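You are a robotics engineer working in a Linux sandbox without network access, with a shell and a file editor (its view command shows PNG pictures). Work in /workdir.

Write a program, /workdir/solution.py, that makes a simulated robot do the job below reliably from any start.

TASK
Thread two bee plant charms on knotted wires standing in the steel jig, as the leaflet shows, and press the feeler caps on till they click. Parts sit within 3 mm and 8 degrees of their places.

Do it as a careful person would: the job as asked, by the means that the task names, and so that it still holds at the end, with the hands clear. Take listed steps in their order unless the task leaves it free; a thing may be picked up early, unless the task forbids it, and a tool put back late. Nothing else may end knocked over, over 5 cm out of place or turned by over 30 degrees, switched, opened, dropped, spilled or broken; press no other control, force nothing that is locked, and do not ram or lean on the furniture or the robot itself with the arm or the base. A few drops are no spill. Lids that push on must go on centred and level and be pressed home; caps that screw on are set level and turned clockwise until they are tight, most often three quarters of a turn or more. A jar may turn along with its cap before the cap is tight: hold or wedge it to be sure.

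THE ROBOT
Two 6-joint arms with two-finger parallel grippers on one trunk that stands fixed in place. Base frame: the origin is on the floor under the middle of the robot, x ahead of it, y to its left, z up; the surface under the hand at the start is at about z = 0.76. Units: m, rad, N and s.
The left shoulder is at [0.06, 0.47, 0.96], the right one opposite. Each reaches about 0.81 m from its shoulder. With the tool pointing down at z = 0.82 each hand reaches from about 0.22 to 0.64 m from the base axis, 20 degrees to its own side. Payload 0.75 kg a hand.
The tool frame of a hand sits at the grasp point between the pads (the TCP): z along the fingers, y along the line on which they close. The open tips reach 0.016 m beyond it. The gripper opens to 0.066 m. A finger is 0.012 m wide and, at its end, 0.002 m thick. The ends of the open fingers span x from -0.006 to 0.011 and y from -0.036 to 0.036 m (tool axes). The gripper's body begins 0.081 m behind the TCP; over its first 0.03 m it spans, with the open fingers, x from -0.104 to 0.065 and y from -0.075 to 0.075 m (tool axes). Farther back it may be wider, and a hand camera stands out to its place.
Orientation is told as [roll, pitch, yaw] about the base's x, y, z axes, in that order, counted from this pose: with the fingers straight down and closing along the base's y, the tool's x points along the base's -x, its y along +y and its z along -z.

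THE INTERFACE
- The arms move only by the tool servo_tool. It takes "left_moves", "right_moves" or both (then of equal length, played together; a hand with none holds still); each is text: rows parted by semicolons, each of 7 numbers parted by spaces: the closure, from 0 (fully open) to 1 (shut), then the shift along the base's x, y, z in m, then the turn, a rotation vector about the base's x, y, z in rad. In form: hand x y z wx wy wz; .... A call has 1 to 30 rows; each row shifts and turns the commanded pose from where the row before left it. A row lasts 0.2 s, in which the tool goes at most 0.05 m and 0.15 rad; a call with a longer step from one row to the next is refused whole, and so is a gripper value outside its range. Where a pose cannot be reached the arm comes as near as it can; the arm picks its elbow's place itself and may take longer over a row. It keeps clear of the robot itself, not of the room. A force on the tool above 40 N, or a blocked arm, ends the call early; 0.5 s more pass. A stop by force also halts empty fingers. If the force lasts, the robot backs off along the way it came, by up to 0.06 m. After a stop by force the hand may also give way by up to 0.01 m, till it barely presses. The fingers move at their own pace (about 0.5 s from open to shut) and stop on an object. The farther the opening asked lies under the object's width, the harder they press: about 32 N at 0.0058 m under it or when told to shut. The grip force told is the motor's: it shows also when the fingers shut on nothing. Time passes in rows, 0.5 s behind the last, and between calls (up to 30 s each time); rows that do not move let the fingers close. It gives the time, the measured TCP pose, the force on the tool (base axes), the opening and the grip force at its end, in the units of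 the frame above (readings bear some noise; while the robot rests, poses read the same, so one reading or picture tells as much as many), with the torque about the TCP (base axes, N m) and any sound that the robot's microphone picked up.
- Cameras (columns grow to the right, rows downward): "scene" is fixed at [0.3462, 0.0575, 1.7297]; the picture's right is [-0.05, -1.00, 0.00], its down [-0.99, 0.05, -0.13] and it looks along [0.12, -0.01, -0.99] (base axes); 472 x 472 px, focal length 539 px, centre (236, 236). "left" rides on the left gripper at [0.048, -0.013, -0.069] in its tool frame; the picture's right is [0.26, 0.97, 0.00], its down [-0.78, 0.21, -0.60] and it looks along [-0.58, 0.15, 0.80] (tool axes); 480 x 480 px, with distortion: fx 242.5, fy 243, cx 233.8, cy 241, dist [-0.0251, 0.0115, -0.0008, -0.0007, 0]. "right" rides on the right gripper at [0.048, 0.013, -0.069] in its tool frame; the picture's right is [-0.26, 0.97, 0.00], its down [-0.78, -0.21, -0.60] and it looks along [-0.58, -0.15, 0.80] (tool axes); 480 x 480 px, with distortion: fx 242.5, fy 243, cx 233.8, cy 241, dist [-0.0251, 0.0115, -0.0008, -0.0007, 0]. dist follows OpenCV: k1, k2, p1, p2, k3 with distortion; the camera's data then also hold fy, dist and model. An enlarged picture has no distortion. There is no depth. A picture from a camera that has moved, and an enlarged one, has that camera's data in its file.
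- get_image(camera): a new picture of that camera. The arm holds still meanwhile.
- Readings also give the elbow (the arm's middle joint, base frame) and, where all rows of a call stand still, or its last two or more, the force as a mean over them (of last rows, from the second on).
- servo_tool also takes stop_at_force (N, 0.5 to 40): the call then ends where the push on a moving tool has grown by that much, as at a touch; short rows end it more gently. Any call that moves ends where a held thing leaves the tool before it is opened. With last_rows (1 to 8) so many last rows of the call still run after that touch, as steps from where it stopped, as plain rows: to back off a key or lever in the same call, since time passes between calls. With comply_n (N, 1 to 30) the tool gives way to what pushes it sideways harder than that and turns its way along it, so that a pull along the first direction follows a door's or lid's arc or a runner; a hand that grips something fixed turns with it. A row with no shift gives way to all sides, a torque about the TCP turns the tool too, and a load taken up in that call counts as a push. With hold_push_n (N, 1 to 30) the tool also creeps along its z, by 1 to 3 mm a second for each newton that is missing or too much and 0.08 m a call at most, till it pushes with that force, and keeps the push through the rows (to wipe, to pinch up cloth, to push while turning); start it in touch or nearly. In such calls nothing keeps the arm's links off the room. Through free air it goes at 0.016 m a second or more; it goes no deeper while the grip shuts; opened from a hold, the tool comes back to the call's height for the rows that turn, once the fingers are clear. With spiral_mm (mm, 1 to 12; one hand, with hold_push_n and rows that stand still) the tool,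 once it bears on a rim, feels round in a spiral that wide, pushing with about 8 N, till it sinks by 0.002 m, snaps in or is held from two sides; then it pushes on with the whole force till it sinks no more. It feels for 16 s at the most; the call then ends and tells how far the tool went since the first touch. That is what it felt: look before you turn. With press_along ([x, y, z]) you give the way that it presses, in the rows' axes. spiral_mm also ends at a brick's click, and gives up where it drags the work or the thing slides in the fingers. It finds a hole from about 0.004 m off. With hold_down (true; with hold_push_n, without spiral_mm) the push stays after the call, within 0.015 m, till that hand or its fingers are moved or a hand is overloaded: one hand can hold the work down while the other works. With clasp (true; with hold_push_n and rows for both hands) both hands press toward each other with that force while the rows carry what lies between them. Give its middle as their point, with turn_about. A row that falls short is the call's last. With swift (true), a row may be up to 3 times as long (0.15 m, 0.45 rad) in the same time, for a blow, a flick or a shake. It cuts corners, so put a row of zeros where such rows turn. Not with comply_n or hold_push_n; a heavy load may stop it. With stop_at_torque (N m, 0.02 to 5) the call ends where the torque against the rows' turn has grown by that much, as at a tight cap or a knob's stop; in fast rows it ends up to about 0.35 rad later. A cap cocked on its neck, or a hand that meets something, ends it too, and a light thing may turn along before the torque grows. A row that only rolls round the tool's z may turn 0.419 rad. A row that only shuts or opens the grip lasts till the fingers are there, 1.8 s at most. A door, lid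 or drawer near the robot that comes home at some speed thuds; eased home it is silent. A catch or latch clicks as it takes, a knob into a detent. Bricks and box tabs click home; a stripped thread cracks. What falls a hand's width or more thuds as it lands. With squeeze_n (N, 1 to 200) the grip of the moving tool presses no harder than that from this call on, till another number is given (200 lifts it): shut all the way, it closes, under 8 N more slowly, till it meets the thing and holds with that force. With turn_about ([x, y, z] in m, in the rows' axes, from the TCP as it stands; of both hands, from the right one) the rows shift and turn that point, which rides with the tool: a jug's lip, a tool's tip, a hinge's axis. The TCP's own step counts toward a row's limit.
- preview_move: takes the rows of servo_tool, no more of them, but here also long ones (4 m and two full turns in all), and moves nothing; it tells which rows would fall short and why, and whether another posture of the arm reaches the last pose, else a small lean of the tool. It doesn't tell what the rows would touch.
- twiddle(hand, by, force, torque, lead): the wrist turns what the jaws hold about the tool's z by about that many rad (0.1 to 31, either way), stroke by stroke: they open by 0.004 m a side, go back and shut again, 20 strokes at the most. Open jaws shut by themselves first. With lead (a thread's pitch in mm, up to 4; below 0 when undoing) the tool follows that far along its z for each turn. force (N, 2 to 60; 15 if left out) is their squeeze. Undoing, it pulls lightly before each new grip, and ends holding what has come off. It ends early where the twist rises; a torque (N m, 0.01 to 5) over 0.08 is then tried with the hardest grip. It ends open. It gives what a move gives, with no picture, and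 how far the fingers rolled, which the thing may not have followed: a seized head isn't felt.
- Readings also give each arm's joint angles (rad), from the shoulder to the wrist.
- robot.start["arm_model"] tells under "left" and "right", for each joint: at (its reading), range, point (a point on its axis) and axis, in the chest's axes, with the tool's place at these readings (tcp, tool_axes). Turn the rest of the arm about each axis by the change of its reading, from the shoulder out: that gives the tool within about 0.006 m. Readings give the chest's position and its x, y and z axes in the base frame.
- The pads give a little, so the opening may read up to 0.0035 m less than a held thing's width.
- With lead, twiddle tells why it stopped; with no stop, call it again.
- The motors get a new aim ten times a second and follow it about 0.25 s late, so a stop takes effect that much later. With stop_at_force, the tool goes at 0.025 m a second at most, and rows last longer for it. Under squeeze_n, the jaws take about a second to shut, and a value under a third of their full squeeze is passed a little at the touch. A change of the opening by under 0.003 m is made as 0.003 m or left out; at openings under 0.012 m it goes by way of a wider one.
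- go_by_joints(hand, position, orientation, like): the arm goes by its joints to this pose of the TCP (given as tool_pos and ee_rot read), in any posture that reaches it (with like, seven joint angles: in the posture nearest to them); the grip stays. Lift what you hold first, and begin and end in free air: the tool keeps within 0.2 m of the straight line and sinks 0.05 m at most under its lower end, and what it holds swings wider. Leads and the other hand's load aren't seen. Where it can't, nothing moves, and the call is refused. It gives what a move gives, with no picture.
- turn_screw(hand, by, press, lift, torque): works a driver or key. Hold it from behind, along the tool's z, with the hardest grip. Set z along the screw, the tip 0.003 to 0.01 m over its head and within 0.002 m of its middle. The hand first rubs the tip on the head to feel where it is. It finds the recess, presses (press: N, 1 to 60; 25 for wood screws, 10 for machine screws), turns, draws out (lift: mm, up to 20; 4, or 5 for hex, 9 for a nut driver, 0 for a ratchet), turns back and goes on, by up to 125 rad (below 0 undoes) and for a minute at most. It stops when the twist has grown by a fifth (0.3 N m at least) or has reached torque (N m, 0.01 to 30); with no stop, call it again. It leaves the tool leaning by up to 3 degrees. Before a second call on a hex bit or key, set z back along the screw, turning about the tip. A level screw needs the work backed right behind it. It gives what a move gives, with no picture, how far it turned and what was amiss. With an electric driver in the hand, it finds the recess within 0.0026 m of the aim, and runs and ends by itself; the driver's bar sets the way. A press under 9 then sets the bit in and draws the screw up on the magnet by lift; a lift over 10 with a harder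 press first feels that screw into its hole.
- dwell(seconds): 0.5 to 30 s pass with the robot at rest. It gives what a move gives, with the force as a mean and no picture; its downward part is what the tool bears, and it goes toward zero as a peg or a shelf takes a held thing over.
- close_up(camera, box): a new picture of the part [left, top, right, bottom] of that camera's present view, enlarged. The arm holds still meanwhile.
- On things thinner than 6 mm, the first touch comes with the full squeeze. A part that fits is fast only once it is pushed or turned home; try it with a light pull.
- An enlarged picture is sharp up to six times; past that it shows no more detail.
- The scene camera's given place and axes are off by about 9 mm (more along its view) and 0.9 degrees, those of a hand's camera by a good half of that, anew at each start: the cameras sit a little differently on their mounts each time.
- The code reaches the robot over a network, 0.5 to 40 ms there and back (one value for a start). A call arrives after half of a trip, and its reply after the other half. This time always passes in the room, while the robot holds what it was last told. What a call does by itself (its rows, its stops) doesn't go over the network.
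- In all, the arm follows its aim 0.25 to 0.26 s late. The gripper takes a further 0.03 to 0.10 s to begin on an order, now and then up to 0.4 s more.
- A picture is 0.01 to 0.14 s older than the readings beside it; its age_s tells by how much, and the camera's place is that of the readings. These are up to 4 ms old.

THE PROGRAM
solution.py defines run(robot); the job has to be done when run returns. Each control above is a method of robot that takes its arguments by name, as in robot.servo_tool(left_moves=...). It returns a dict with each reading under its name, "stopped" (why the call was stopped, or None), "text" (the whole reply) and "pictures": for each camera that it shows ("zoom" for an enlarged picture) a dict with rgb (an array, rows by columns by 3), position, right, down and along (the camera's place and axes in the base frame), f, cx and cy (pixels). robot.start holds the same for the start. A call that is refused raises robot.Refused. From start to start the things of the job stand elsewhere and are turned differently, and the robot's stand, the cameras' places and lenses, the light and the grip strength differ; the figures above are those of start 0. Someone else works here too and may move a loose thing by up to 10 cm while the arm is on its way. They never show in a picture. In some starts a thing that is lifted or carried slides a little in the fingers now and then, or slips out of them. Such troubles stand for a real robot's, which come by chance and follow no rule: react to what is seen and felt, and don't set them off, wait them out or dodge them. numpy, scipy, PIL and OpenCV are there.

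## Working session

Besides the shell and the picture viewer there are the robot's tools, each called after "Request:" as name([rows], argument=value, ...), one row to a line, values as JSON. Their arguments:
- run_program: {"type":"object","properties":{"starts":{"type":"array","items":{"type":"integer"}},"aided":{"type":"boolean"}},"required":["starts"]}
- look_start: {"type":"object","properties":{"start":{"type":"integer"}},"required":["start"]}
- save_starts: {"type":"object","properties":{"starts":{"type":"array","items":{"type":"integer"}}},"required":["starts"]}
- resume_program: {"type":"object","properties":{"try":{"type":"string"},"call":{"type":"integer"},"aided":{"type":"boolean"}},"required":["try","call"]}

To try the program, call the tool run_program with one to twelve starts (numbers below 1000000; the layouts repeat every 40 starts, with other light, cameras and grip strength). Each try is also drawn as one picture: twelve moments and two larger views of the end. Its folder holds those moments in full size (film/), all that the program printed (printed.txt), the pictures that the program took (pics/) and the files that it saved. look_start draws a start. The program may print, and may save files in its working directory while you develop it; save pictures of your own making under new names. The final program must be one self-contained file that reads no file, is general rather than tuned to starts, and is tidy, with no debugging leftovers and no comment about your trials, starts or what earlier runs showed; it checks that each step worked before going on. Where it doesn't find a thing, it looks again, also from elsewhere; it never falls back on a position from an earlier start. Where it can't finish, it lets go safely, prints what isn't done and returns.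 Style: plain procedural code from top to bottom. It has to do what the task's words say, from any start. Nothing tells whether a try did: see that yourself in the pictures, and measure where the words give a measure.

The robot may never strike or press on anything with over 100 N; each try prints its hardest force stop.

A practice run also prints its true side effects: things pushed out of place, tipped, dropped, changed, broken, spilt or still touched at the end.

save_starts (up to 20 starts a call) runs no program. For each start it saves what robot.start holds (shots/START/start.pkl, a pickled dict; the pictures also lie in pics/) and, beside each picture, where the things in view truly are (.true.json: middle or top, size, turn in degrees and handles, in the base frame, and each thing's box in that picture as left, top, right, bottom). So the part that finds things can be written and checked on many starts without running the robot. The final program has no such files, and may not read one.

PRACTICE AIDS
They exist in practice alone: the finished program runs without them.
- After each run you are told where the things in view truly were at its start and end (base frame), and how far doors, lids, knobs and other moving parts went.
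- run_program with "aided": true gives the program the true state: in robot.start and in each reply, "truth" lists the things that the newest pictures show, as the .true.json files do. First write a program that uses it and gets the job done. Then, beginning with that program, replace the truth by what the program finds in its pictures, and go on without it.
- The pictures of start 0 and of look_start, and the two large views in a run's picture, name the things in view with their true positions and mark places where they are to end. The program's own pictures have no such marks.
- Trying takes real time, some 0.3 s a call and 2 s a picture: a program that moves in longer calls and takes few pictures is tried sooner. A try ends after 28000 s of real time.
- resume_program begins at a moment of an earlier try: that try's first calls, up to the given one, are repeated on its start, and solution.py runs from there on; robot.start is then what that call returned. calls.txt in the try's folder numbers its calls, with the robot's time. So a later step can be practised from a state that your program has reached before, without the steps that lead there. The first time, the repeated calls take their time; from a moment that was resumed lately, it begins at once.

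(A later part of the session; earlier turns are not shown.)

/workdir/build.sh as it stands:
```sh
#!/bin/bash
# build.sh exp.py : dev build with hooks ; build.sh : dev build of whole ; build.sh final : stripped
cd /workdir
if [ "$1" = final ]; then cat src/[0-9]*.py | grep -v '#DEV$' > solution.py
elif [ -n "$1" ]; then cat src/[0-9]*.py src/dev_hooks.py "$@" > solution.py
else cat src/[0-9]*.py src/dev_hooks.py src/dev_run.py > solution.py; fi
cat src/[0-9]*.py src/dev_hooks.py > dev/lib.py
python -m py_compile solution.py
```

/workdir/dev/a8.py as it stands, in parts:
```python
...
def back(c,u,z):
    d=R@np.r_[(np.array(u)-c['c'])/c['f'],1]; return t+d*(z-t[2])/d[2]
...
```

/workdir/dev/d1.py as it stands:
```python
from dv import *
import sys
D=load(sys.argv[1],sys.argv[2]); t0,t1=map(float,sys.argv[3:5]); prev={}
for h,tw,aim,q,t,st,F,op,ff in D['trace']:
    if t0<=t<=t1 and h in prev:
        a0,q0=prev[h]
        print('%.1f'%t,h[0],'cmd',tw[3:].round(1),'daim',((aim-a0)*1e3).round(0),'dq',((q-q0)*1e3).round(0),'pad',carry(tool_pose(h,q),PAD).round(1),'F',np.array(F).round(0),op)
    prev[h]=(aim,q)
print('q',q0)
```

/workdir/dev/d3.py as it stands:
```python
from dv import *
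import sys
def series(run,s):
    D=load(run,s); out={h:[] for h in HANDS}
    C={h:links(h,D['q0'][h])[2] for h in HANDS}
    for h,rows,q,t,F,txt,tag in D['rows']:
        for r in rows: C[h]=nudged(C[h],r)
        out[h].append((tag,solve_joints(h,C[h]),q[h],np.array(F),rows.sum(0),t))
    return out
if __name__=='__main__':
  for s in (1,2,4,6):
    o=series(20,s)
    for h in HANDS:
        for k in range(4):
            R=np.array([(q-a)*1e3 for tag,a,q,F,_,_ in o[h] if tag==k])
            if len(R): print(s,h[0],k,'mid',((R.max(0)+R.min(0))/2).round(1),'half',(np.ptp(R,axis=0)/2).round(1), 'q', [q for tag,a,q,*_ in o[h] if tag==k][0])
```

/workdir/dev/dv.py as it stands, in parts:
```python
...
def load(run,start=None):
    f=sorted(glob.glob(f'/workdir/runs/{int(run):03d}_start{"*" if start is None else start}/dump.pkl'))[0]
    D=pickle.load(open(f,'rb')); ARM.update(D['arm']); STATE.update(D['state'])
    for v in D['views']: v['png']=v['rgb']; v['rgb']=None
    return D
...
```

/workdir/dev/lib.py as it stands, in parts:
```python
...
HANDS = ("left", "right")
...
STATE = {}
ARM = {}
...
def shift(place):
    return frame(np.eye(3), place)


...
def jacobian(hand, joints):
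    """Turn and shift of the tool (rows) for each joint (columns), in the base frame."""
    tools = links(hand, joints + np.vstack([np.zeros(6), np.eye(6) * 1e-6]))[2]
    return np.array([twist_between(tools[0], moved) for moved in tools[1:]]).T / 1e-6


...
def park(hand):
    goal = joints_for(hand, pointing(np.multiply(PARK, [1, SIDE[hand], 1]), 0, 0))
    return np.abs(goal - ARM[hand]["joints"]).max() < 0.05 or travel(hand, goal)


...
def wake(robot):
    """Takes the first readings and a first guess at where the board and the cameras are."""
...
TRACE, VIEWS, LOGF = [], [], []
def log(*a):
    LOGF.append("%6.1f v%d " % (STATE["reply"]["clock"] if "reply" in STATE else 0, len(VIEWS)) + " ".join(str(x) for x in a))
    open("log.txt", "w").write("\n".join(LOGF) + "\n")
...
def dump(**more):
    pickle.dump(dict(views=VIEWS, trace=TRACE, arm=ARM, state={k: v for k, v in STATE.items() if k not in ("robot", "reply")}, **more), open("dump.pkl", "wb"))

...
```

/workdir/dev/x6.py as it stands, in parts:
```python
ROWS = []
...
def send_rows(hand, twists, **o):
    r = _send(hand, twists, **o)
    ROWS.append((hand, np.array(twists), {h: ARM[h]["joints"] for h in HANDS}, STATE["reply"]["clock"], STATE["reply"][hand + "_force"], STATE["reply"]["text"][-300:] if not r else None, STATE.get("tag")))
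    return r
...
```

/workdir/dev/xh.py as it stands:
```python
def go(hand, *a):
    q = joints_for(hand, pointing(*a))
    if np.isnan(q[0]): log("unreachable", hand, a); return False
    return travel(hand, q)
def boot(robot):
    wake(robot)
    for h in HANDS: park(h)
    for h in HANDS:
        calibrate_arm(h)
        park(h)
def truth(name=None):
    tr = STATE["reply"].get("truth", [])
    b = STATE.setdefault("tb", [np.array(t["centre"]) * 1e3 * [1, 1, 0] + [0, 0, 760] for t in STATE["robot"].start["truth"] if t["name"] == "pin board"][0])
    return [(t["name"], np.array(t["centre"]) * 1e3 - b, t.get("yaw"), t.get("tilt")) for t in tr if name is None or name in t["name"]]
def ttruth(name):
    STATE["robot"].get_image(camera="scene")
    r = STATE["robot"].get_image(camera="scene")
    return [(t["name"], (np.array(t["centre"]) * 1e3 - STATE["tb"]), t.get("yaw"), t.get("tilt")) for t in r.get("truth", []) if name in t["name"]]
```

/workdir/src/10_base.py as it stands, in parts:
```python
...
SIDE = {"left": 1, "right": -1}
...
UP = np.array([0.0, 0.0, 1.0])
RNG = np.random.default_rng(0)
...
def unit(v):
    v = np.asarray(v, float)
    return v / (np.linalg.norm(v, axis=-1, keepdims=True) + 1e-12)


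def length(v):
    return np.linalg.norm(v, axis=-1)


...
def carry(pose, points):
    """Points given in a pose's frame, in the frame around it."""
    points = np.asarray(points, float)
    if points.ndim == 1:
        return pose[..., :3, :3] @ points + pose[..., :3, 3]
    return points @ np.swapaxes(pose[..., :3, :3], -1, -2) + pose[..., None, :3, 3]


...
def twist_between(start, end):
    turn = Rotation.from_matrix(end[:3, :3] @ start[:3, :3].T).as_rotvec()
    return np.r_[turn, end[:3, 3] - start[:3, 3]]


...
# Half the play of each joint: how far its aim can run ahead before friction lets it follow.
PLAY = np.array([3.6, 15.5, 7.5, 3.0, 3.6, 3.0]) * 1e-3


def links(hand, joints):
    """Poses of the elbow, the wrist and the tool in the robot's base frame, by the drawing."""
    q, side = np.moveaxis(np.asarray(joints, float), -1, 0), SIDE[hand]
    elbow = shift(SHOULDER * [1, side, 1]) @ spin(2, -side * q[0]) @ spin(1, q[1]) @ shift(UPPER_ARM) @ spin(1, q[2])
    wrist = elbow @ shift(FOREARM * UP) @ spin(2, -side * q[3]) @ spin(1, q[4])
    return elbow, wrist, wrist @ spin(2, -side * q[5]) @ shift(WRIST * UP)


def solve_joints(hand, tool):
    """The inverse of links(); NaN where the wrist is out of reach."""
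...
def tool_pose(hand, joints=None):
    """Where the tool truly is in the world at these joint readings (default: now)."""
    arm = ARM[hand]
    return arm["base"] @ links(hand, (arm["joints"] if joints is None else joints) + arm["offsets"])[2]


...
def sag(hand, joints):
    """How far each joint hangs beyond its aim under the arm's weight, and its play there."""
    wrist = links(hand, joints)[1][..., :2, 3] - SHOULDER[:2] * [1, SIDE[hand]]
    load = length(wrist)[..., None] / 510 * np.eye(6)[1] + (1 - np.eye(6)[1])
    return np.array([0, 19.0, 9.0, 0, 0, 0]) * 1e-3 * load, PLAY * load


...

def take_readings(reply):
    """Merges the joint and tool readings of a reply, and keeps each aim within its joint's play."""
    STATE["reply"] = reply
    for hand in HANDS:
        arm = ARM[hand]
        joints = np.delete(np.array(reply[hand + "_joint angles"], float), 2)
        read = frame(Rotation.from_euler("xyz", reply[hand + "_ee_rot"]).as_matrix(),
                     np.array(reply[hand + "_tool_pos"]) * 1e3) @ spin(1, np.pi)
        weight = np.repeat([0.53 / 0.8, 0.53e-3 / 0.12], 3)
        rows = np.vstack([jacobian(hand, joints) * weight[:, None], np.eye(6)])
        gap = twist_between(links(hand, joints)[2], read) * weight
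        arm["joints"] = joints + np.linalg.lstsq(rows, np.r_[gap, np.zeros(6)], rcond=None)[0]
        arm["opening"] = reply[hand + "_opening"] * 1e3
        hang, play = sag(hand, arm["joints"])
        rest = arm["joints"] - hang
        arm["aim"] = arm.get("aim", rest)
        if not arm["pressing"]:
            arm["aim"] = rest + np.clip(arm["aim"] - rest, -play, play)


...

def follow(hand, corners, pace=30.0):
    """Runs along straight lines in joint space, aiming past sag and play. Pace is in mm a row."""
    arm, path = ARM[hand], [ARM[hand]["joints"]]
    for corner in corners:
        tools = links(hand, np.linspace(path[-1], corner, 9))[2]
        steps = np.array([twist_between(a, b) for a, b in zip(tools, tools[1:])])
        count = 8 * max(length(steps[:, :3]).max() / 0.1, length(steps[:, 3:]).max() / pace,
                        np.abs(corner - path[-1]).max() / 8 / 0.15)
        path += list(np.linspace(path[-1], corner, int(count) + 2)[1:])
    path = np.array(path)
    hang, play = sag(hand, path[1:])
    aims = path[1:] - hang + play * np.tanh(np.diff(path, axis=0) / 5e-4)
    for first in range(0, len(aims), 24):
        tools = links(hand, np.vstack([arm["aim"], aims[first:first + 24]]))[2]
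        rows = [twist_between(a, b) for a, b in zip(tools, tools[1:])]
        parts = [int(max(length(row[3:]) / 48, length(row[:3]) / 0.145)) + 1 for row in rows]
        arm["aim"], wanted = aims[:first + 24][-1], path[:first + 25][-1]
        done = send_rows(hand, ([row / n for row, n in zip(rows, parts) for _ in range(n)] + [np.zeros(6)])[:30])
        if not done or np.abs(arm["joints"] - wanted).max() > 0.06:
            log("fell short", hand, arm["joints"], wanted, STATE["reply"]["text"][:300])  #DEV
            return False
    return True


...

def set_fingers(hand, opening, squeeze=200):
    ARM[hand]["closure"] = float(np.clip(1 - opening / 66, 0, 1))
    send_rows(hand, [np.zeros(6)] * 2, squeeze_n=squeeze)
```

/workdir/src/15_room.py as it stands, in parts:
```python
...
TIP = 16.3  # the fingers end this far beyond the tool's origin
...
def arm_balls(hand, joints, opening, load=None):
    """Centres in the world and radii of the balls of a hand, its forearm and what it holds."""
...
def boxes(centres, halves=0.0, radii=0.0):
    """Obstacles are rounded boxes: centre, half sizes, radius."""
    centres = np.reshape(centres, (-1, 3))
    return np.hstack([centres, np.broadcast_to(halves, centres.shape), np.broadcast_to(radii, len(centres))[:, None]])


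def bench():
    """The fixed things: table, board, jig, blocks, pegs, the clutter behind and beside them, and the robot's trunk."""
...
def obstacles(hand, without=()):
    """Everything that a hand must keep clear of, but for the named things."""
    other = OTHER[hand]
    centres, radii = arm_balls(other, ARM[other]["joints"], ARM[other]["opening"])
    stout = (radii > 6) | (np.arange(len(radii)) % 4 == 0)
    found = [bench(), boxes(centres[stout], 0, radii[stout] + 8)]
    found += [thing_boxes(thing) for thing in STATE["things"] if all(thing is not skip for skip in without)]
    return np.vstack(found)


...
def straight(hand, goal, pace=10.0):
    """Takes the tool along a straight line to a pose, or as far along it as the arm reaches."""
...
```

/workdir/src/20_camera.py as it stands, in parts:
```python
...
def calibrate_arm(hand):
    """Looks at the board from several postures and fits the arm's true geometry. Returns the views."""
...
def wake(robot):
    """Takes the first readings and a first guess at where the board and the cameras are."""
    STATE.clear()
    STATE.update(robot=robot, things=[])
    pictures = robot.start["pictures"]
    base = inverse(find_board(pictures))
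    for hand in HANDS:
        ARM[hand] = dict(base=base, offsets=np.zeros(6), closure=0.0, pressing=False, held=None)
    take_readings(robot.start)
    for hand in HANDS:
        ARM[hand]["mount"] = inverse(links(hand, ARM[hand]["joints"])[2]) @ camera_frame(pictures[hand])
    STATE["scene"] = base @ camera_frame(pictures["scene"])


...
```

```bash
cd /workdir; cat > dev/x7.py <<'E'
def rows(hand, d, n, extra=1, **o):
    d = np.array(d, float)
    ARM[hand]["aim"] = ARM[hand]["aim"] + np.linalg.solve(jacobian(hand, ARM[hand]["aim"]), np.r_[0, 0, 0, d])
    send_rows(hand, [np.r_[0, 0, 0, d / n]] * n + [np.zeros(6)] * extra, **o)
def run(robot):
    try:
        wake(robot); q0 = {h: ARM[h]["joints"] for h in HANDS}
        STATE["things"] = [dict(kind="wire", pose=shift([54, y, 133]), doubt=5) for y in (95, -95)]
        for h in HANDS: park(h)
        h = "left"
        for k, (pre, d, n, extra, count) in enumerate((((15, 0, 0), (0.2, 0, 0), 1, 1, 30), ((15, 0, 0), (0, 0, 0), 1, 1, 8), ((0, 0, -25), (0, 0, -0.3), 1, 1, 25),
                ((0, 0, -25), (0, 0, -2.3), 1, 1, 14), ((0, 0, -25), (0, 0, -2.3), 8, 1, 14), ((0, 0, -25), (0, 0, -2.3), 1, 8, 14), ((0, 0, -25), (0, 0, -2.3), 1, 0, 14))):
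            STATE["tag"] = None
            go(h, (-40, 35, 225), -80, 45); rows(h, pre, 4)
            STATE["tag"] = k
            for i in range(count): rows(h, d, n, extra)
    finally: dump(rows=ROWS, q0=q0)
E
./build.sh dev/xh.py dev/x6.py dev/x7.py
```

```text
(no output)
```

Request:
run_program(starts=[6], aided=true)

```text
start 6: the program ran to its end; ended at 171 s after 135 calls; force stops 0; side effects: none; picture: runs/021_start6/film.png
truly, at the start (base frame, m): knotted twin wire middle [0.548, 0.046, 0.832], turned -90.0 degrees; tail bead middle [0.445, 0.055, 0.78], turned -90.0 degrees; striped body bead middle [0.384, -0.235, 0.771], turned 18.0 degrees; collar bead middle [0.445, 0.105, 0.779], turned -90.0 degrees; eyelet with wings middle [0.591, 0.084, 0.764], turned -87.0 degrees; eyed head bead middle [0.44, -0.098, 0.776], turned 66.0 degrees; knotted twin wire middle [0.548, -0.146, 0.832], turned -90.0 degrees; tail bead middle [0.445, -0.155, 0.78], turned -90.0 degrees; striped body bead middle [0.411, -0.188, 0.78], turned 70.0 degrees; collar bead middle [0.445, -0.205, 0.779], turned -90.0 degrees; eyelet with wings middle [0.4, -0.025, 0.765], turned -76.0 degrees; eyed head bead middle [0.364, -0.053, 0.766], turned 142.0 degrees; feeler cap middle [0.569, 0.185, 0.764], turned 144.0 degrees; feeler cap middle [0.571, -0.098, 0.774], turned -142.0 degrees; threading jig middle [0.505, -0.05, 0.784], turned -90.0 degrees; pin board middle [0.495, -0.05, 0.777], turned -90.0 degrees
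truly, at the end (base frame, m): tail bead middle [0.445, 0.055, 0.78], turned -90.0 degrees; striped body bead middle [0.384, -0.235, 0.771], turned 18.0 degrees; collar bead middle [0.445, 0.105, 0.779], turned -90.0 degrees; eyelet with wings middle [0.591, 0.084, 0.764], turned -87.0 degrees; eyed head bead middle [0.44, -0.098, 0.776], turned 66.0 degrees; knotted twin wire middle [0.548, -0.146, 0.832], turned -90.0 degrees; tail bead middle [0.445, -0.155, 0.78], turned -90.0 degrees; striped body bead middle [0.411, -0.188, 0.78], turned 70.0 degrees; collar bead middle [0.445, -0.205, 0.779], turned -90.0 degrees; eyelet with wings middle [0.4, -0.025, 0.765], turned -76.0 degrees; eyed head bead middle [0.364, -0.053, 0.766], turned 142.0 degrees; feeler cap middle [0.569, 0.185, 0.764], turned 144.0 degrees; feeler cap middle [0.571, -0.098, 0.774], turned -142.0 degrees; threading jig middle [0.505, -0.05, 0.784], turned -90.0 degrees; pin board middle [0.495, -0.05, 0.777], turned -90.0 degrees; pair of wings middle [0.636, 0.224, 0.765], turned -87.0 degrees
truly, parts that move: vise jaw slides from 0 (shut) to 30 (open) mm: 10 at the start, 10 to 10 on the way, 10 at the end; vise crank turns from 0 (shut) to 2690 (open) degrees: 900 at the start, 900 to 900 on the way, 900 at the end
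```

```bash
cd /workdir/dev; cat > d8.py <<'E'
from d3 import *
o=series(21,6); h='left'
for k in range(7):
    R=np.array([(q-a)*1e3 for tag,a,q,F,tw,t in o[h] if tag==k]); Q=np.array([q*1e3 for tag,a,q,F,tw,t in o[h] if tag==k])
    if k<3:
        for j in (0,1,2,4): print(k,j,(Q[:,j]-Q[0,j]).round(1))
    else: print(k,R.std(0),np.diff(R,axis=0).std(0)); print((R-R.mean(0))[:,[2,4]].T.round(1))
E
python d8.py
```

```text
0 0 [ 0.   0.  -0.1 -0.1 -0.2 -0.3 -0.4 -0.4 -0.4 -0.4 -0.4 -1.2 -1.3 -1.3 -1.4 -1.5 -1.5 -1.6 -1.7 -4.1 -4.8 -5.1 -5.  -5.1 -5.1 -5.6 -5.3 -6.4 -6.5 -6.5]
0 1 [ 0.   0.   0.2  0.5  0.9  0.9  0.9  0.9  1.1  1.2  1.2  1.8  2.4  2.4  2.9  3.   3.   4.5  4.7  4.5  5.1  7.6  7.7  7.7  8.3  8.4 11.2 14.7 15.4 15.3]
0 2 [  0.    0.   -0.   -0.2  -0.9  -1.1  -1.1  -1.1  -1.2  -1.1  -1.1  -2.8  -3.5  -3.7  -4.7  -4.8  -5.1  -6.6  -7.1  -6.6  -6.6  -9.9 -10.1 -10.2 -11.5 -11.3 -15.2 -22.6 -23.9 -24. ]
0 4 [ 0.   0.  -0.1  0.1  0.3  0.1 -0.  -0.  -0.1  0.1  0.1  2.1  1.9  1.7  2.5  2.4  2.1  2.7  3.2  3.6  3.5  5.2  5.1  5.   5.4  5.5  7.  12.1 12.5 12.4]
1 0 [ 0.   0.   0.  -0.  -0.   0.  -0.  -0.2]
1 1 [0.  0.1 0.6 0.7 0.7 1.  1.5 1.7]
1 2 [ 0.  -0.2 -1.4 -1.5 -1.7 -2.7 -3.3 -3.5]
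1 4 [ 0.  -0.2  0.6  0.5  0.4  1.2  1.3  1.2]
2 0 [ 0.   0.   0.1  0.1  0.1  0.   0.   0.1 -0.  -0.   0.1 -0.1 -0.1 -0.1 -0.4 -0.4 -0.4 -0.4 -0.4 -0.3 -0.3 -0.4 -0.6 -0.3 -0.3]
2 1 [ 0.  -0.1 -0.  -0.  -0.   0.1 -0.4 -0.3 -0.3 -0.7 -0.7 -0.6 -0.3 -0.2 -0.4 -0.3 -0.3 -0.3 -0.3 -0.7 -0.6 -0.6 -0.3 -0.8 -0.7]
2 2 [ 0.   4.9  5.1  5.2  5.2  5.4  6.7 10.2 10.3 11.4 12.1 12.1 13.5 13.8 19.  19.2 19.2 19.2 19.5 20.6 20.6 20.6 21.  23.4 23.4]
2 4 [  0.   -2.2  -2.1  -2.9  -2.9  -2.9  -3.3  -5.1  -5.   -5.5  -8.6  -9.1 -12.1 -12.  -13.8 -14.1 -14.1 -14.1 -16.  -16.5 -16.5 -16.1 -17.3 -20.9 -20.9]
3 [0.29 4.17 2.95 1.48 1.45 2.05] [0.19 1.34 3.48 1.82 1.94 2.98]
[[-0.  -0.5  4.8  0.7  5.7  3.  -0.5 -1.6 -4.7 -1.8 -4.3  1.5  0.4 -2.5]
 [-0.6 -0.7 -1.9  0.2 -2.  -0.9  1.   1.7  2.2 -0.1  2.2 -0.2 -2.2  1.3]]
4 [0.26 1.59 2.53 1.8  3.7  1.99] [0.23 1.44 2.29 1.85 2.47 2.09]
[[ 4.4  4.8  0.4 -0.4 -4.4 -2.2 -2.1 -1.5 -1.5  1.7  3.  -0.7 -1.2 -0.2]
 [-8.2 -6.6 -4.  -1.2  3.8  3.4  2.6  1.9  0.4  0.3  0.6  4.4 -0.1  2.8]]
5 [0.24 3.1  2.08 1.82 1.35 2.28] [0.24 1.29 1.75 1.87 1.71 2.38]
[[-1.4 -0.5  0.  -0.7 -2.1  0.8  0.8  1.6  3.   4.6  0.9 -1.7 -3.  -2.4]
 [ 0.8 -0.7 -1.   0.7  0.9  0.1 -0.7 -0.4 -1.  -2.4  1.9  2.8  0.8 -1.6]]
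6 [0.62 2.66 3.68 1.27 1.7  1.78] [0.25 1.61 4.2  2.06 2.08 3.02]
[[-1.9 -5.1 -8.8  2.  -2.   1.  -2.7  0.7  1.5  2.6  5.9  2.2  3.8  1. ]
 [ 2.   2.8  2.9 -1.   1.1 -1.3  2.  -1.9 -0.8 -1.1 -1.7 -0.4 -0.8 -1.8]]
```

```bash
cd /workdir/dev; cat > d9.py <<'E'
from d3 import *
for s in (1,2,4,6):
    o=series(20,s)
    for h in HANDS:
        A=[];B=[]
        for k in range(4):
            rows=[r for r in o[h] if r[0]==k]
            if not rows: continue
            R=np.array([r[2]-r[1] for r in rows]); F=np.array([r[3] for r in rows]); R-=R.mean(0); F-=F.mean(0)
            for r,dr,f in zip(rows,R,F):
                J=jacobian(h,r[2])*np.r_[1,1,1,1e-3,1e-3,1e-3][:,None]
                A.append(np.linalg.inv(J).T[3:]*dr); B.append(f)
        A,B=np.vstack(A),np.concatenate(B); x=np.linalg.lstsq(A,B,rcond=None)[0]; print(s,h,x.round(1),(B-A@x).std().round(2),B.std().round(2))
E
python d9.py
```

```text
1 left [ 22.5  45.2  58.6  32.5  18.4 -27.1] 0.75 2.19
1 right [ 18.6  53.3  37.9  48.   24.  -18.5] 0.92 2.22
2 left [ 18.7  52.8  54.  -50.5  16.5  12.9] 0.9 2.22
2 right [ 29.6  48.6  39.9  32.1 -14.3  -7.8] 0.98 2.52
4 left [ 27.8  47.8  53.   30.2 -37.9 -10.8] 1.04 2.37
4 right [ 12.3  49.5  56.9 -14.3  21.2 -11.7] 0.9 2.24
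6 left [ 44.5  60.2  42.5 102.9   7.9 -61.6] 1.09 2.23
6 right [ 40.5  47.9  47.3  30.4  -4.7 -23.8] 1.32 2.53
```

```bash
cd /workdir; python - <<'E'
p='src/10_base.py'; s=open(p).read()
s=s.replace('''PLAY = np.array([3.6, 15.5, 7.5, 3.0, 3.6, 3.0]) * 1e-3
''','''PLAY = np.array([2.4, 14.5, 7.5, 2.8, 3.6, 3.0]) * 1e-3
TREMOR = np.array([0.9, 1.3, 2.2, 1.6, 1.3, 2.0]) * 1e-3  # the scatter of the motors' aims
STIFFNESS = np.array([80.0, 80.0, 80.0, 20.0, 10.0, 10.0]) * 1e3  # N mm for each rad
''')
s=s.replace('''1e-3 * load, PLAY * load
''','''1e-3 * load, ARM[hand]["play"] * load
''')
s=s.replace('''    """Merges the joint and tool readings of a reply, and keeps each aim within its joint's play."""''','''    """Merges the joint and tool readings of a reply."""''')
s=s.replace('''        hang, play = sag(hand, arm["joints"])
        rest = arm["joints"] - hang
        arm["aim"] = arm.get("aim", rest)
        if not arm["pressing"]:
            arm["aim"] = rest + np.clip(arm["aim"] - rest, -play, play)
''','''

def settle_aim(hand):
    """After a long move the motors' aims are known only to lie within the joints' play."""
    arm = ARM[hand]
    hang, play = sag(hand, arm["joints"])
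    rest = arm["joints"] - hang
    arm["aim"] = rest + np.clip(arm.get("aim", rest) - rest, -play, play)
    arm["unsure"][:, 0, 0], arm["unsure"][:, 0, 1], arm["unsure"][:, 1, 0] = (0.5 * play + 1e-3) ** 2, 0, 0


def learn_play(hand, moved):
    """A joint that has just moved trails its aim by its play: a Kalman step for the aim and the play."""
    arm = ARM[hand]
    hang, play = sag(hand, arm["joints"])
    slack = arm["aim"] + hang - arm["joints"]
    way = np.where(np.abs(moved) > 1.3e-3, np.sign(moved), np.sign(slack) * (np.abs(slack) > play))
    arm["unsure"][:, 0, 0] += 0.7e-3 ** 2
    for joint in np.flatnonzero(way):
        row = np.array([1, -way[joint] * play[joint] / arm["play"][joint]])
        spread, surprise = arm["unsure"][joint] @ row, way[joint] * play[joint] - slack[joint]
        variance = row @ spread + TREMOR[joint] ** 2
        gain = spread / variance / (1 + (surprise ** 2 / variance / 7) ** 2)
        arm["aim"][joint] += gain[0] * surprise
        arm["play"][joint] = np.clip(arm["play"][joint] + gain[1] * surprise, 0.6 * PLAY[joint], 1.7 * PLAY[joint])
        arm["unsure"][joint] -= np.outer(gain, spread)
''')
s=s.replace('''    take_readings(reply)
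    TRACE.append((hand, np.array(twists).sum(0), ARM[hand]["aim"], ARM[hand]["joints"], reply["clock"], reply["stopped"], reply[hand + "_force"], ARM[hand]["opening"], reply[hand + "_finger_force"]))  #DEV
''','''    take_readings(reply)
    if reply["stopped"]:
        ARM[hand]["aim"] = ARM[hand]["joints"].copy()
        settle_aim(hand)
    TRACE.append((hand, np.array(twists).sum(0), ARM[hand]["aim"].copy(), ARM[hand]["joints"], reply["clock"], reply["stopped"], np.r_[reply[hand + "_force"], reply[hand + "_torque"]], ARM[hand]["opening"], reply[hand + "_finger_force"]))  #DEV
''')
a=s.index('def follow('); b=s.index('def set_fingers(')
s=s[:a]+'''def send_aims(hand, aims):
    """Takes the motors' aims through these joint angles, one row for each."""
    tools = links(hand, np.vstack([ARM[hand]["aim"], aims]))[2]
    rows = [twist_between(a, b) for a, b in zip(tools, tools[1:])]
    parts = [int(max(length(row[3:]) / 48, length(row[:3]) / 0.145)) + 1 for row in rows]
    ARM[hand]["aim"] = np.array(aims[-1])
    return send_rows(hand, ([row / n for row, n in zip(rows, parts) for _ in range(n)] + [np.zeros(6)])[:30])


def relax(hand):
    """Takes the aims back to where the arm is, so that it no longer presses on anything."""
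    rest = ARM[hand]["joints"] - sag(hand, ARM[hand]["joints"])[0]
    send_aims(hand, np.linspace(ARM[hand]["aim"], rest, int(np.abs(rest - ARM[hand]["aim"]).max() / 0.02) + 2)[1:])
    settle_aim(hand)


def follow(hand, corners, pace=30.0):
    """Runs along straight lines in joint space, aiming past sag and play. Pace is in mm a row."""
    arm, path = ARM[hand], [ARM[hand]["joints"]]
    for corner in corners:
        tools = links(hand, np.linspace(path[-1], corner, 9))[2]
        steps = np.array([twist_between(a, b) for a, b in zip(tools, tools[1:])])
        count = 8 * max(length(steps[:, :3]).max() / 0.1, length(steps[:, 3:]).max() / pace,
                        np.abs(corner - path[-1]).max() / 8 / 0.15)
        path += list(np.linspace(path[-1], corner, int(count) + 2)[1:])
    path = np.array(path)
    hang, play = sag(hand, path[1:])
    aims = path[1:] - hang + play * np.tanh(np.diff(path, axis=0) / 5e-4)
    for first in range(0, len(aims), 24):
        wanted = path[:first + 25][-1]
        done = send_aims(hand, aims[first:first + 24]) and np.abs(arm["joints"] - wanted).max() < 0.06
        if not done and pushed(hand):
            relax(hand)
        settle_aim(hand)
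        if not done:
            log("fell short", hand, arm["joints"], wanted, STATE["reply"]["text"][:300])  #DEV
            return False
    return True


def pushed(hand):
    """Whether the force on the tool is more than the joints' friction explains."""
    return length(STATE["reply"][hand + "_force"]) > 9


def tip_slopes(hand, tip):
    """Where a tool point is in the world, and how far it goes for each joint's turn."""
    places = carry(tool_pose(hand, ARM[hand]["joints"] + np.vstack([np.zeros(6), np.eye(6) * 1e-6])), tip)
    return places[0], (places[1:] - places[0]) / 1e-6


def overrun(hand, tip):
    """How far a tool point would go on if nothing held it back."""
    hang, play = sag(hand, ARM[hand]["joints"])
    slack = ARM[hand]["aim"] + hang - ARM[hand]["joints"]
    return (slack - np.clip(slack, -play, play)) @ tip_slopes(hand, tip)[1]


def step_to(hand, tip, goal, weights=(1, 1, 0.4)):
    """One pure shift of the aim that brings a tool point toward a world goal.

    Turns are taken in coarse jumps, so fine moves only shift. The shift is chosen by trying many
    against the joints' play and the scatter of the motors' aims.
    """
    arm, before = ARM[hand], ARM[hand]["joints"]
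    hang, play = sag(hand, before)
    per_shift = np.linalg.inv(jacobian(hand, arm["aim"]))[:, 3:].T
    place, per_joint = tip_slopes(hand, tip)
    scatter = RNG.normal(0, 0.5, (12, 1, 3)) @ per_shift + RNG.normal(0, 1, (12, 1, 6)) * np.sqrt(arm["unsure"][:, 0, 0])
    slacks = arm["aim"] + hang - before + np.vstack([scatter, -scatter])
    best = arm["base"][:3, :3].T @ (goal - place)
    for spread, count in ((6.0, 800), (2.0, 200), (0.7, 150), (0.3, 80)):
        shifts = best + np.vstack([np.zeros(3), RNG.normal(0, spread, (count, 3))])
        ahead = slacks + shifts @ per_shift
        miss = ((ahead - np.clip(ahead, -play, play)) @ per_joint + place - goal) * weights
        best = shifts[((miss ** 2).sum(-1).mean(0) + 0.002 * length(shifts) ** 2).argmin()]
    aim = solve_joints(hand, shift(best) @ links(hand, arm["aim"])[2])
    if np.isnan(aim).any():
        return False
    arm["aim"], count = aim, int(length(best) / 5) + 1
    done = send_rows(hand, [np.r_[0, 0, 0, best / count]] * count + [np.zeros(6)])
    learn_play(hand, arm["joints"] - before)
    return done


def glide(hand, tip, goal, stride=4.0, within=1.0, heading=None):
    """Brings a tool point to a world goal in small steps that never turn back. False if it is held up.

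    It comes along the given heading, or else straight from where it is.
    """
    heading = unit(goal - carry(tool_pose(hand), tip) if heading is None else heading)
    for _ in range(int(length(goal - carry(tool_pose(hand), tip)) / stride) + 6):
        left = (goal - carry(tool_pose(hand), tip)) @ heading
        log("    glide", carry(tool_pose(hand), tip) - goal + left * heading, round(left, 1), overrun(hand, tip))  #DEV
        if left < within:
            return True
        ahead = goal - heading * (left - left / np.ceil(left / stride))
        if not step_to(hand, tip, ahead) or length(overrun(hand, tip)) > 5:
            break
    return (goal - carry(tool_pose(hand), tip)) @ heading < within


'''+s[b:]
open(p,'w').write(s)
p='src/20_camera.py'; s=open(p).read()
s=s.replace('''        ARM[hand] = dict(base=base, offsets=np.zeros(6), closure=0.0, pressing=False, held=None)
    take_readings(robot.start)
    for hand in HANDS:
''','''        ARM[hand] = dict(base=base, offsets=np.zeros(6), closure=0.0, held=None, sweep=[], play=PLAY.copy(),
                         unsure=np.array([np.diag([0, (share * play) ** 2]) for play, share in zip(PLAY, (0.3, 0.1, 0.1, 0.2, 0.15, 0.2))]))
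    take_readings(robot.start)
    for hand in HANDS:
        settle_aim(hand)
''')
open(p,'w').write(s)
p='src/15_room.py'; s=open(p).read()
s=s.replace('''    centres, radii = arm_balls(other, ARM[other]["joints"], ARM[other]["opening"])
    stout = (radii > 6) | (np.arange(len(radii)) % 4 == 0)
    found = [bench(), boxes(centres[stout], 0, radii[stout] + 8)]
''','''    centres, radii = arm_balls(other, np.array([ARM[other]["joints"], *ARM[other]["sweep"]]), ARM[other]["opening"])
    stout = (radii > 6) | (np.arange(len(radii)) % 4 == 0)
    found = [bench()] + [boxes(balls[stout], 0, radii[stout] + 8) for balls in centres]
''')
open(p,'w').write(s)
E
cat > dev/x8.py <<'E'
def run(robot):
    try:
        wake(robot)
        STATE["things"] = [dict(kind="wire", pose=shift([54, y, 133]), doubt=5) for y in (95, -95)]
        for h in HANDS: park(h)
        for h in HANDS:
            calibrate_arm(h); set_fingers(h, 0); s = SIDE[h]
            for hd, lean in ((-40, 8), (-70, 35)):
                if not go(h, (0, 15 * s, 90), hd * s, lean): continue
                tip = np.array([4, 0, TIP]); p = carry(tool_pose(h), tip)
                straight(h, shift([0, 0, 50 - p[2]]) @ tool_pose(h))
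                log("touch", glide(h, tip, np.r_[p[:2], 28], 3, 1, -UP), carry(tool_pose(h), tip))
                q = ARM[h]["joints"]; hang, play = sag(h, q); Jt = tip_slopes(h, tip)[1]
                for F in ((0, 0, -3), (0, 0, -6), (0, 0, -10), (0, 0, -15), (2, 0, -15), (-2, 0, -15), (0, 2, -15), (0, -2, -15), (0, 0, -20), (0, 0, -26), (0, 0, -15), (0, 0, -5), (0, 0, 0)):
                    aim = q - hang + Jt @ F / STIFFNESS
                    send_aims(h, np.linspace(ARM[h]["aim"], aim, 6)[1:])
                    log(F, STATE["reply"][h + "_force"], STATE["reply"][h + "_torque"], carry(tool_pose(h), tip), (ARM[h]["joints"] - q) * 1e3)
                settle_aim(h); straight(h, shift([0, 0, 40]) @ tool_pose(h))
            park(h)
    finally: dump()
E
./build.sh dev/xh.py dev/x8.py
```

```text
(no output)
```

Request:
run_program(starts=[6], aided=true)

```text
start 6: the program ran to its end; ended at 211 s after 129 calls; force stops 24, the hardest at 61 N; side effects: none; picture: runs/022_start6/film.png
truly, at the start (base frame, m): knotted twin wire middle [0.548, 0.046, 0.832], turned -90.0 degrees; tail bead middle [0.445, 0.055, 0.78], turned -90.0 degrees; striped body bead middle [0.384, -0.235, 0.771], turned 18.0 degrees; collar bead middle [0.445, 0.105, 0.779], turned -90.0 degrees; eyelet with wings middle [0.591, 0.084, 0.764], turned -87.0 degrees; eyed head bead middle [0.44, -0.098, 0.776], turned 66.0 degrees; knotted twin wire middle [0.548, -0.146, 0.832], turned -90.0 degrees; tail bead middle [0.445, -0.155, 0.78], turned -90.0 degrees; striped body bead middle [0.411, -0.188, 0.78], turned 70.0 degrees; collar bead middle [0.445, -0.205, 0.779], turned -90.0 degrees; eyelet with wings middle [0.4, -0.025, 0.765], turned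 -76.0 degrees; eyed head bead middle [0.364, -0.053, 0.766], turned 142.0 degrees; feeler cap middle [0.569, 0.185, 0.764], turned 144.0 degrees; feeler cap middle [0.571, -0.098, 0.774], turned -142.0 degrees; threading jig middle [0.505, -0.05, 0.784], turned -90.0 degrees; pin board middle [0.495, -0.05, 0.777], turned -90.0 degrees
truly, at the end (base frame, m): knotted twin wire middle [0.55, 0.046, 0.832], turned -89.0 degrees; tail bead middle [0.444, 0.055, 0.78], turned -90.0 degrees; striped body bead middle [0.384, -0.235, 0.771], turned 18.0 degrees; collar bead middle [0.444, 0.105, 0.779], turned -90.0 degrees; eyelet with wings middle [0.591, 0.084, 0.764], turned -87.0 degrees; eyed head bead middle [0.439, -0.098, 0.776], turned 66.0 degrees; knotted twin wire middle [0.547, -0.146, 0.832], turned -90.0 degrees; tail bead middle [0.444, -0.155, 0.78], turned -90.0 degrees; striped body bead middle [0.41, -0.188, 0.78], turned 70.0 degrees; collar bead middle [0.444, -0.205, 0.779], turned -90.0 degrees; eyelet with wings middle [0.399, -0.024, 0.765], turned -77.0 degrees; eyed head bead middle [0.364, -0.053, 0.766], turned 142.0 degrees; feeler cap middle [0.569, 0.185, 0.764], turned 144.0 degrees; feeler cap middle [0.57, -0.097, 0.774], turned -142.0 degrees; vise jaw middle [0.329, 0.47, 0.824], slid to 0.01 (shut 0.0, open 0.03); vise crank middle [0.278, 0.47, 0.792], turned to 900.0 degrees (shut 0.0, open 2690.0)
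truly, parts that move: vise jaw slides from 0 (shut) to 30 (open) mm: 10 at the start, 10 to 10 on the way, 10 at the end; vise crank turns from 0 (shut) to 2690 (open) degrees: 900 at the start, 900 to 900 on the way, 900 at the end
```

```bash
cd /workdir; head -60 runs/022_start6/log.txt | cut -c1-170 | sed -n 3,52p
```

```text
  44.2 v8 calibrated left 8 [1.1 1.3 0.8 0.9 1.3 1.4 0.8 1.2] [ -4. -15.   8.  42.  -7.  -4.] [-3.7   6.95  0.16 -2.9   4.8  10.45]
  46.3 v8 KEYS {'left_mean force': [-0.26, 0.45, 0.39], 'right_mean force': [0.53, 0.25, -0.14]}
  46.3 v8 unreachable left ((0, 15, 90), -40, 8)
  49.5 v8     glide [-1.44  1.53  0.  ] 18.8 [0. 0. 0.]
  50.5 v8     glide [-1.    0.54  0.  ] 16.2 [ 0.02 -0.02  0.03]
  51.6 v8     glide [ 0.15 -0.04  0.  ] 14.7 [-0.05  0.05 -0.29]
  52.5 v8     glide [ 0.31 -0.72  0.  ] 13.5 [-0.08  0.07 -0.43]
  53.4 v8     glide [ 0.33 -0.67  0.  ] 13.5 [-0.3   0.18 -0.18]
  54.3 v8     glide [ 0.24 -0.58  0.  ] 13.4 [-0.33  0.17 -0.18]
  55.4 v8     glide [ 0.96 -1.29  0.  ] 13.6 [ 0.05 -0.02 -0.06]
  56.4 v8     glide [ 1.22 -1.52  0.  ] 13.6 [-0.8   0.79 -1.59]
  57.5 v8     glide [ 0.55 -1.14  0.  ] 13.6 [-0.41  0.32 -0.29]
  58.4 v8     glide [ 0.43 -0.74  0.  ] 13.6 [-0.52  0.38 -0.35]
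  59.3 v8     glide [-0.06 -0.25  0.  ] 13.5 [-0.03  0.02 -0.02]
  60.2 v8     glide [-0.13 -0.23  0.  ] 13.5 [0. 0. 0.]
  61.2 v8 touch False [ 3.89 10.7  41.48]
  62.9 v8 (0, 0, -3) [4.4, -3.6, 10.1] [-0.12, -0.18, -0.02] [ 2.33 12.65 41.44] [-2.31 -1.93 -0.02  2.87 15.93 -9.71]
  64.6 v8 (0, 0, -6) [5.3, -5.3, 19.1] [-0.17, -0.12, 0.01] [ 0.52 14.96 41.51] [-3.48 -4.15 -1.51 -1.97 35.37 -6.96]
  66.3 v8 (0, 0, -10) [9.2, -9.9, 33.2] [-0.32, -0.19, 0.1] [-0.78 16.63 41.32] [ -5.44  -4.61  -3.45  -0.41  50.39 -10.32]
  67.7 v8 STOPPED left stopped in row 5 (left hand): the force on the tool passed its limit at 50 N (the readings are from after the stop); the commanded pose is now the 
  67.7 v8 KEYS {'stops so far': '1, the hardest at 50 N', 'stopped in row 5 (left hand)': 'the force on the tool passed its limit at 50 N (the readings are from after the
  67.7 v8 (0, 0, -15) [0.9, -1.4, 13.9] [0.02, 0.11, -0.01] [-4.84 19.37 41.23] [ -9.49  -3.75 -11.72   9.9   88.96 -13.73]
  69.5 v8 STOPPED left stopped in row 6 (left hand): the force on the tool passed its limit at 45 N (the readings are from after the stop); the commanded pose is now the 
  69.5 v8 KEYS {'stopped in row 6 (left hand)': 'the force on the tool passed its limit at 45 N (the readings are from after the stop); the commanded pose is now the meas
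  69.5 v8 (2, 0, -15) [2.0, -2.3, 0.4] [0.12, 0.03, -0.04] [-3.84 18.84 41.57] [ -4.71 -10.58   2.15  -5.42  65.97 -11.77]
  71.0 v8 STOPPED left stopped in row 6 (left hand): the force on the tool passed its limit at 53 N (the readings are from after the stop); the commanded pose is now the 
  71.0 v8 (-2, 0, -15) [0.9, -0.5, 0.6] [0.06, 0.05, -0.07] [-7.53 22.07 41.8 ] [ -9.08 -13.83   2.18   5.31  96.14 -15.34]
  72.8 v8 STOPPED left stopped in row 6 (left hand): the force on the tool passed its limit at 50 N (the readings are from after the stop); the commanded pose is now the 
  72.8 v8 (0, 2, -15) [2.3, -2.6, -0.5] [0.04, 0.06, -0.02] [-8.72 23.41 41.3 ] [ -8.84 -17.3    8.76   2.66  98.28 -16.96]
  74.6 v8 STOPPED left stopped in row 6 (left hand): the force on the tool passed its limit at 42 N (the readings are from after the stop); the commanded pose is now the 
  74.6 v8 (0, -2, -15) [1.6, -1.5, -0.5] [0.05, 0.04, -0.05] [-8.45 23.07 41.38] [ -9.45 -16.9    8.85   6.5   96.12 -15.94]
  76.0 v8 STOPPED left stopped in row 5 (left hand): the force on the tool passed its limit at 51 N (the readings are from after the stop); the commanded pose is now the 
  76.0 v8 (0, 0, -20) [1.3, -1.7, -0.2] [0.11, 0.03, 0.0] [-8.43 23.41 41.35] [-10.63 -17.5   10.45  10.02  96.11 -20.81]
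  77.2 v8 STOPPED left stopped in row 4 (left hand): the force on the tool passed its limit at 61 N (the readings are from after the stop); the commanded pose is now the 
  77.2 v8 KEYS {'stopped in row 4 (left hand)': 'the force on the tool passed its limit at 61 N (the readings are from after the stop); the commanded pose is now the meas
  77.2 v8 (0, 0, -26) [0.1, 0.6, -0.1] [0.07, 0.02, -0.06] [-11.4   26.74  41.18] [-13.22 -25.41  22.99  15.24 108.45 -36.38]
  78.9 v8 STOPPED left stopped in row 6 (left hand): the force on the tool passed its limit at 43 N (the readings are from after the stop); the commanded pose is now the 
  78.9 v8 (0, 0, -15) [1.8, -2.5, 0.9] [0.11, 0.03, -0.06] [-10.75  26.3   41.19] [-11.53 -25.36  22.91   8.35 103.25 -16.86]
  80.6 v8 (0, 0, -5) [-3.6, 5.7, 15.9] [0.08, 0.21, 0.03] [-1.26 20.44 40.98] [ -8.23 -14.22  13.93  -3.7   48.95  -4.52]
  82.3 v8 (0, 0, 0) [-2.4, 1.8, 0.6] [0.08, 0.02, -0.07] [ 7.23 12.04 49.49] [ -4.75 -11.43  -3.18  -3.49   7.63  -1.58]
 128.0 v16 pad right [ 2.95 -0.93 -2.22] 0.48
 128.0 v16 calibrated right 8 [ 7.5  6.7  7.3 10.7  4.5 19.4 20.9 12.1] [ -1.  29. -11.  37.  10.  32.] [ 6.39  0.66  1.18 -6.76 -5.34  5.86]
 132.6 v16     glide [-0.61 -0.63  0.  ] 13.8 [0. 0. 0.]
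 133.6 v16     glide [0.53 0.36 0.  ] 13.7 [0. 0. 0.]
 134.5 v16     glide [0.89 0.72 0.  ] 13.7 [ 0.02  0.04 -0.19]
 135.4 v16     glide [1.12 0.83 0.  ] 13.5 [-0.26 -0.24 -0.38]
 136.3 v16     glide [1.02 0.94 0.  ] 13.7 [-0.18 -0.17 -0.25]
 137.2 v16     glide [1.09 0.99 0.  ] 13.7 [-0.06 -0.06 -0.09]
 138.2 v16     glide [1.04 0.97 0.  ] 13.8 [-0.44 -0.44 -0.08]
 139.1 v16     glide [1.17 0.95 0.  ] 13.8 [-0.68 -0.62 -1.03]
```

```bash
cd /workdir/dev; python d1.py 22 6 49 62 | cut -c1-200; cat > d10.py <<'E'
from dv import *
D=load(22,6); prev={}
for h,tw,aim,q,t,st,W,op,ff in D['trace']:
    J=jacobian(h,q)*np.r_[1,1,1,1e-3,1e-3,1e-3][:,None]; tau=J.T@np.r_[W[3:],W[:3]]
    if not st and length(W[:3])>8: print('%.1f'%t,h[0],'slack',((aim+sag(h,q)[0]-q)*1e3).round(0),'tau',tau.round(1),'K',(-tau/(aim+sag(h,q)[0]-q)).round(0),W[:3])
E
python d10.py
```

```text
49.5 l cmd [ -1.8   3.3 -30.3] daim [ -2.  36.  29.  19. -46. -29.] dq [ -0.  34.  23.  19. -45. -26.] pad [ 1.9 14.2 49.6] F [-2.  2.  1.  0. -0.  0.] 0.0
50.5 l cmd [ 1.5 -2.1  0.3] daim [  1.  11. -23.  -5.  11.   7.] dq [ -0.  12. -15.  -0.   8.   2.] pad [ 2.4 13.2 47. ] F [-5.  5.  1. -0. -0.  0.] 0.0
51.6 l cmd [-0.9  1.  -6.3] daim [ -0.   4.  16.   7. -15.  -9.] dq [ -0.   2.   3.   3. -14.  -5.] pad [ 3.5 12.6 45.4] F [ 1. -0.  0.  0.  0.  0.] 0.0
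52.5 l cmd [ 2.  -1.4  1.6] daim [ -1.   8. -21.  -4.  12.   5.] dq [ -1.   8. -12.   2.   9.  -0.] pad [ 3.7 11.9 44.2] F [-4.  5.  2. -0. -0.  0.] 0.0
53.4 l cmd [-1.   0.5  4.4] daim [  1. -12.   7.  -1.   4.   2.] dq [ 0. -0. -0. -1.  0.  2.] pad [ 3.7 12.  44.2] F [-1. -0.  0. -0. -0.  0.] 0.0
54.3 l cmd [0.4 0.5 1. ] daim [-1. -2.  1.  0.  1. -1.] dq [ 0. -0.  0. -0.  0.  0.] pad [ 3.6 12.1 44.1] F [ 2. -2.  2. -0. -0.  0.] 0.0
55.4 l cmd [ 0.7 -0.9 -7.1] daim [ 0. 16. -8.  3. -9. -4.] dq [-0.  3. -6.  0.  1.  0.] pad [ 4.3 11.3 44.3] F [-6.  6.  5.  0.  0. -0.] 0.0
56.4 l cmd [-1.2  1.   2.3] daim [  0. -11.  12.   1.  -2.  -1.] dq [ 0.  0.  1.  0. -3. -0.] pad [ 4.6 11.1 44.3] F [ 1. -2.  5.  0.  0. -0.] 0.0
57.5 l cmd [ 0.3 -0.1  7.7] daim [ -0. -10.  -8.  -6.  16.   8.] dq [-0. -0. -1. -0.  5.  2.] pad [ 3.9 11.5 44.3] F [ 6. -4.  2. -0. -0.  0.] 0.0
58.4 l cmd [0.3 0.2 1.4] daim [-1. -2. -2.  0.  2.  0.] dq [-0. -1.  1. -0.  1. -0.] pad [ 3.8 11.9 44.3] F [ 3. -2.  1. -0. -0.  0.] 0.0
59.3 l cmd [-0.3  0.4  1.2] daim [-0. -4.  4.  1. -1. -1.] dq [-0. -1.  1. -1.  3.  0.] pad [ 3.3 12.4 44.2] F [ 5. -4. -1. -0. -0.  0.] 0.0
60.2 l cmd [ 0.3 -0.4 -2.3] daim [ 0.  6. -3.  1. -3. -1.] dq [ 0. -0.  0. -0.  0.  2.] pad [ 3.3 12.4 44.2] F [ 2. -3. -0. -0. -0. -0.] 0.0
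61.2 l cmd [-0.1  0.  -0.7] daim [ 0.  1.  1.  1. -2. -0.] dq [-0. -0.  0. -0.  0. -0.] pad [ 3.3 12.5 44.2] F [ 1. -1.  1. -0. -0. -0.] 0.0
q [ 0.8   0.98  0.93  0.33  0.73 -0.64]
55.4 l slack [-0. 16.  1.  0. -4. -1.] tau [ 0.5 -2.2  0.3  0.1  1.1 -0. ] K [1723.  137. -199. -289.  254.   -9.] [-6.1  6.   5.4]
62.9 l slack [  2.  27.  15. -10.  12.  10.] tau [-0.6 -7.7 -5.6  0.4 -2.1 -0.1] K [303. 286. 380.  36. 172.   9.] [ 4.4 -3.6 10.1]
64.6 l slack [  3.  55.  31. -12.  21.   7.] tau [ -0.4 -13.9  -9.4   0.9  -3.1  -0. ] K [124. 255. 306.  74. 151.   3.] [ 5.3 -5.3 19.1]
66.3 l slack [  5.  89.  52. -24.  43.  10.] tau [ -0.4 -24.2 -16.5   1.8  -5.5   0. ] K [ 93. 273. 315.  75. 127.  -4.] [ 9.2 -9.9 33.2]
80.6 l slack [ 8. 56. 10. -8. -2.  5.] tau [-0.7 -9.2 -4.   0.5 -0.   0.1] K [ 88. 164. 378.  57.  -2. -25.] [-3.6  5.7 15.9]
133.6 r slack [ 0.  4.  0. -2.  1.  2.] tau [ 0.1 -5.3 -1.8 -0.1  0.8 -0. ] K [ -381.  1229. 21892.   -51.  -856.    12.] [-3.2 -2.9 10.4]
134.5 r slack [ 0.  2. 11. -2. -6.  4.] tau [-0.1 -8.2 -4.4 -0.1 -0.2  0.1] K [1030. 5146.  382.  -84.  -39.  -14.] [ 0.6  0.4 14.1]
135.4 r slack [ 0. -9. 10. -1. -4.  4.] tau [ 0.1 -8.6 -4.8 -0.1 -0.5 -0. ] K [-605. -941.  483.  -99. -138.    9.] [ 1.1  1.3 14.4]
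136.3 r slack [ -0. -12.   9.  -0.  -1.   3.] tau [-0.6 -9.1 -4.8 -0.3 -0.2  0. ] K [-2174.  -780.   536.  -618.  -407.    -0.] [ 0.7 -0.6 15.7]
137.2 r slack [ -0. -10.   8.  -1.  -1.   3.] tau [-0.2 -9.9 -5.2 -0.2 -0.2  0. ] K [-1327. -1026.   648.  -224.  -343.    -6.] [ 0.2 -0.3 17.2]
138.2 r slack [ 0. -6.  1. -1.  7.  4.] tau [ -0.1 -10.2  -6.   -0.2  -0.9   0. ] K [  799. -1781.  4789.  -141.   139.    -3.] [ 2.4  2.1 16.8]
139.1 r slack [-0. -3. 12. -0. -4.  3.] tau [  0.3 -11.4  -5.7  -0.1  -0.1   0. ] K [  804. -3443.   473.  -276.   -18.   -11.] [-1.3 -0.4 20. ]
140.0 r slack [ 0.  3.  8. -3. -1.  5.] tau [ -0.2 -12.7  -6.2  -0.3   0.1   0. ] K [ 457. 4197.  806.  -95.   62.   -2.] [-1.6 -1.8 22.6]
140.9 r slack [ 0.  2. 14. -3. -6.  5.] tau [ -0.4 -13.7  -6.7  -0.3   0.   -0. ] K [2235. 5650.  476. -135.    6.    9.] [-1.5 -2.3 24.3]
141.8 r slack [ 0.  3. 16. -2. -8.  4.] tau [  0.5 -13.8  -6.5  -0.1   0.3  -0.1] K [-1307.  5412.   395.   -65.    32.    13.] [-3.2 -2.  24.7]
143.6 r slack [-1. 20. 17.  0.  3. -4.] tau [ -0.2 -14.   -6.2  -0.3   0.5   0. ] K [-253.  708.  366. 1541. -143.    3.] [-4.9 -5.  25.2]
145.3 r slack [-1. 37. 38.  1.  2. -4.] tau [ -0.5 -18.8  -8.8  -0.5   0.2  -0. ] K [-368.  503.  229.  568. -102.   -1.] [-4.2 -5.2 33.1]
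162.0 r slack [ -2.  41.  15.   0. -10.   3.] tau [ 0.  -5.7 -0.7 -0.1  1.9 -0. ] K [ 13. 138.  47. 234. 184.   4.] [-8.3 -7.8 12.5]
187.3 r slack [-2. 33. 22. -8. 20. -4.] tau [-0.1 -8.4 -6.2  0.8 -1.8  0. ] K [-55. 257. 288.  96.  90.   2.] [ 3.6  3.3 12.8]
189.0 r slack [  1.  62.  43. -27.  24.  10.] tau [  0.2 -14.9 -10.8   1.5  -2.9   0. ] K [-148.  240.  254.   56.  122.   -1.] [ 5.4  5.9 23. ]
195.9 r slack [ 16. 100.  59. -23.  14.   3.] tau [ -1.8 -22.7 -13.8   1.8  -2.8   0.1] K [115. 226. 233.  76. 197. -17.] [ 3.5 -1.  38.8]
```

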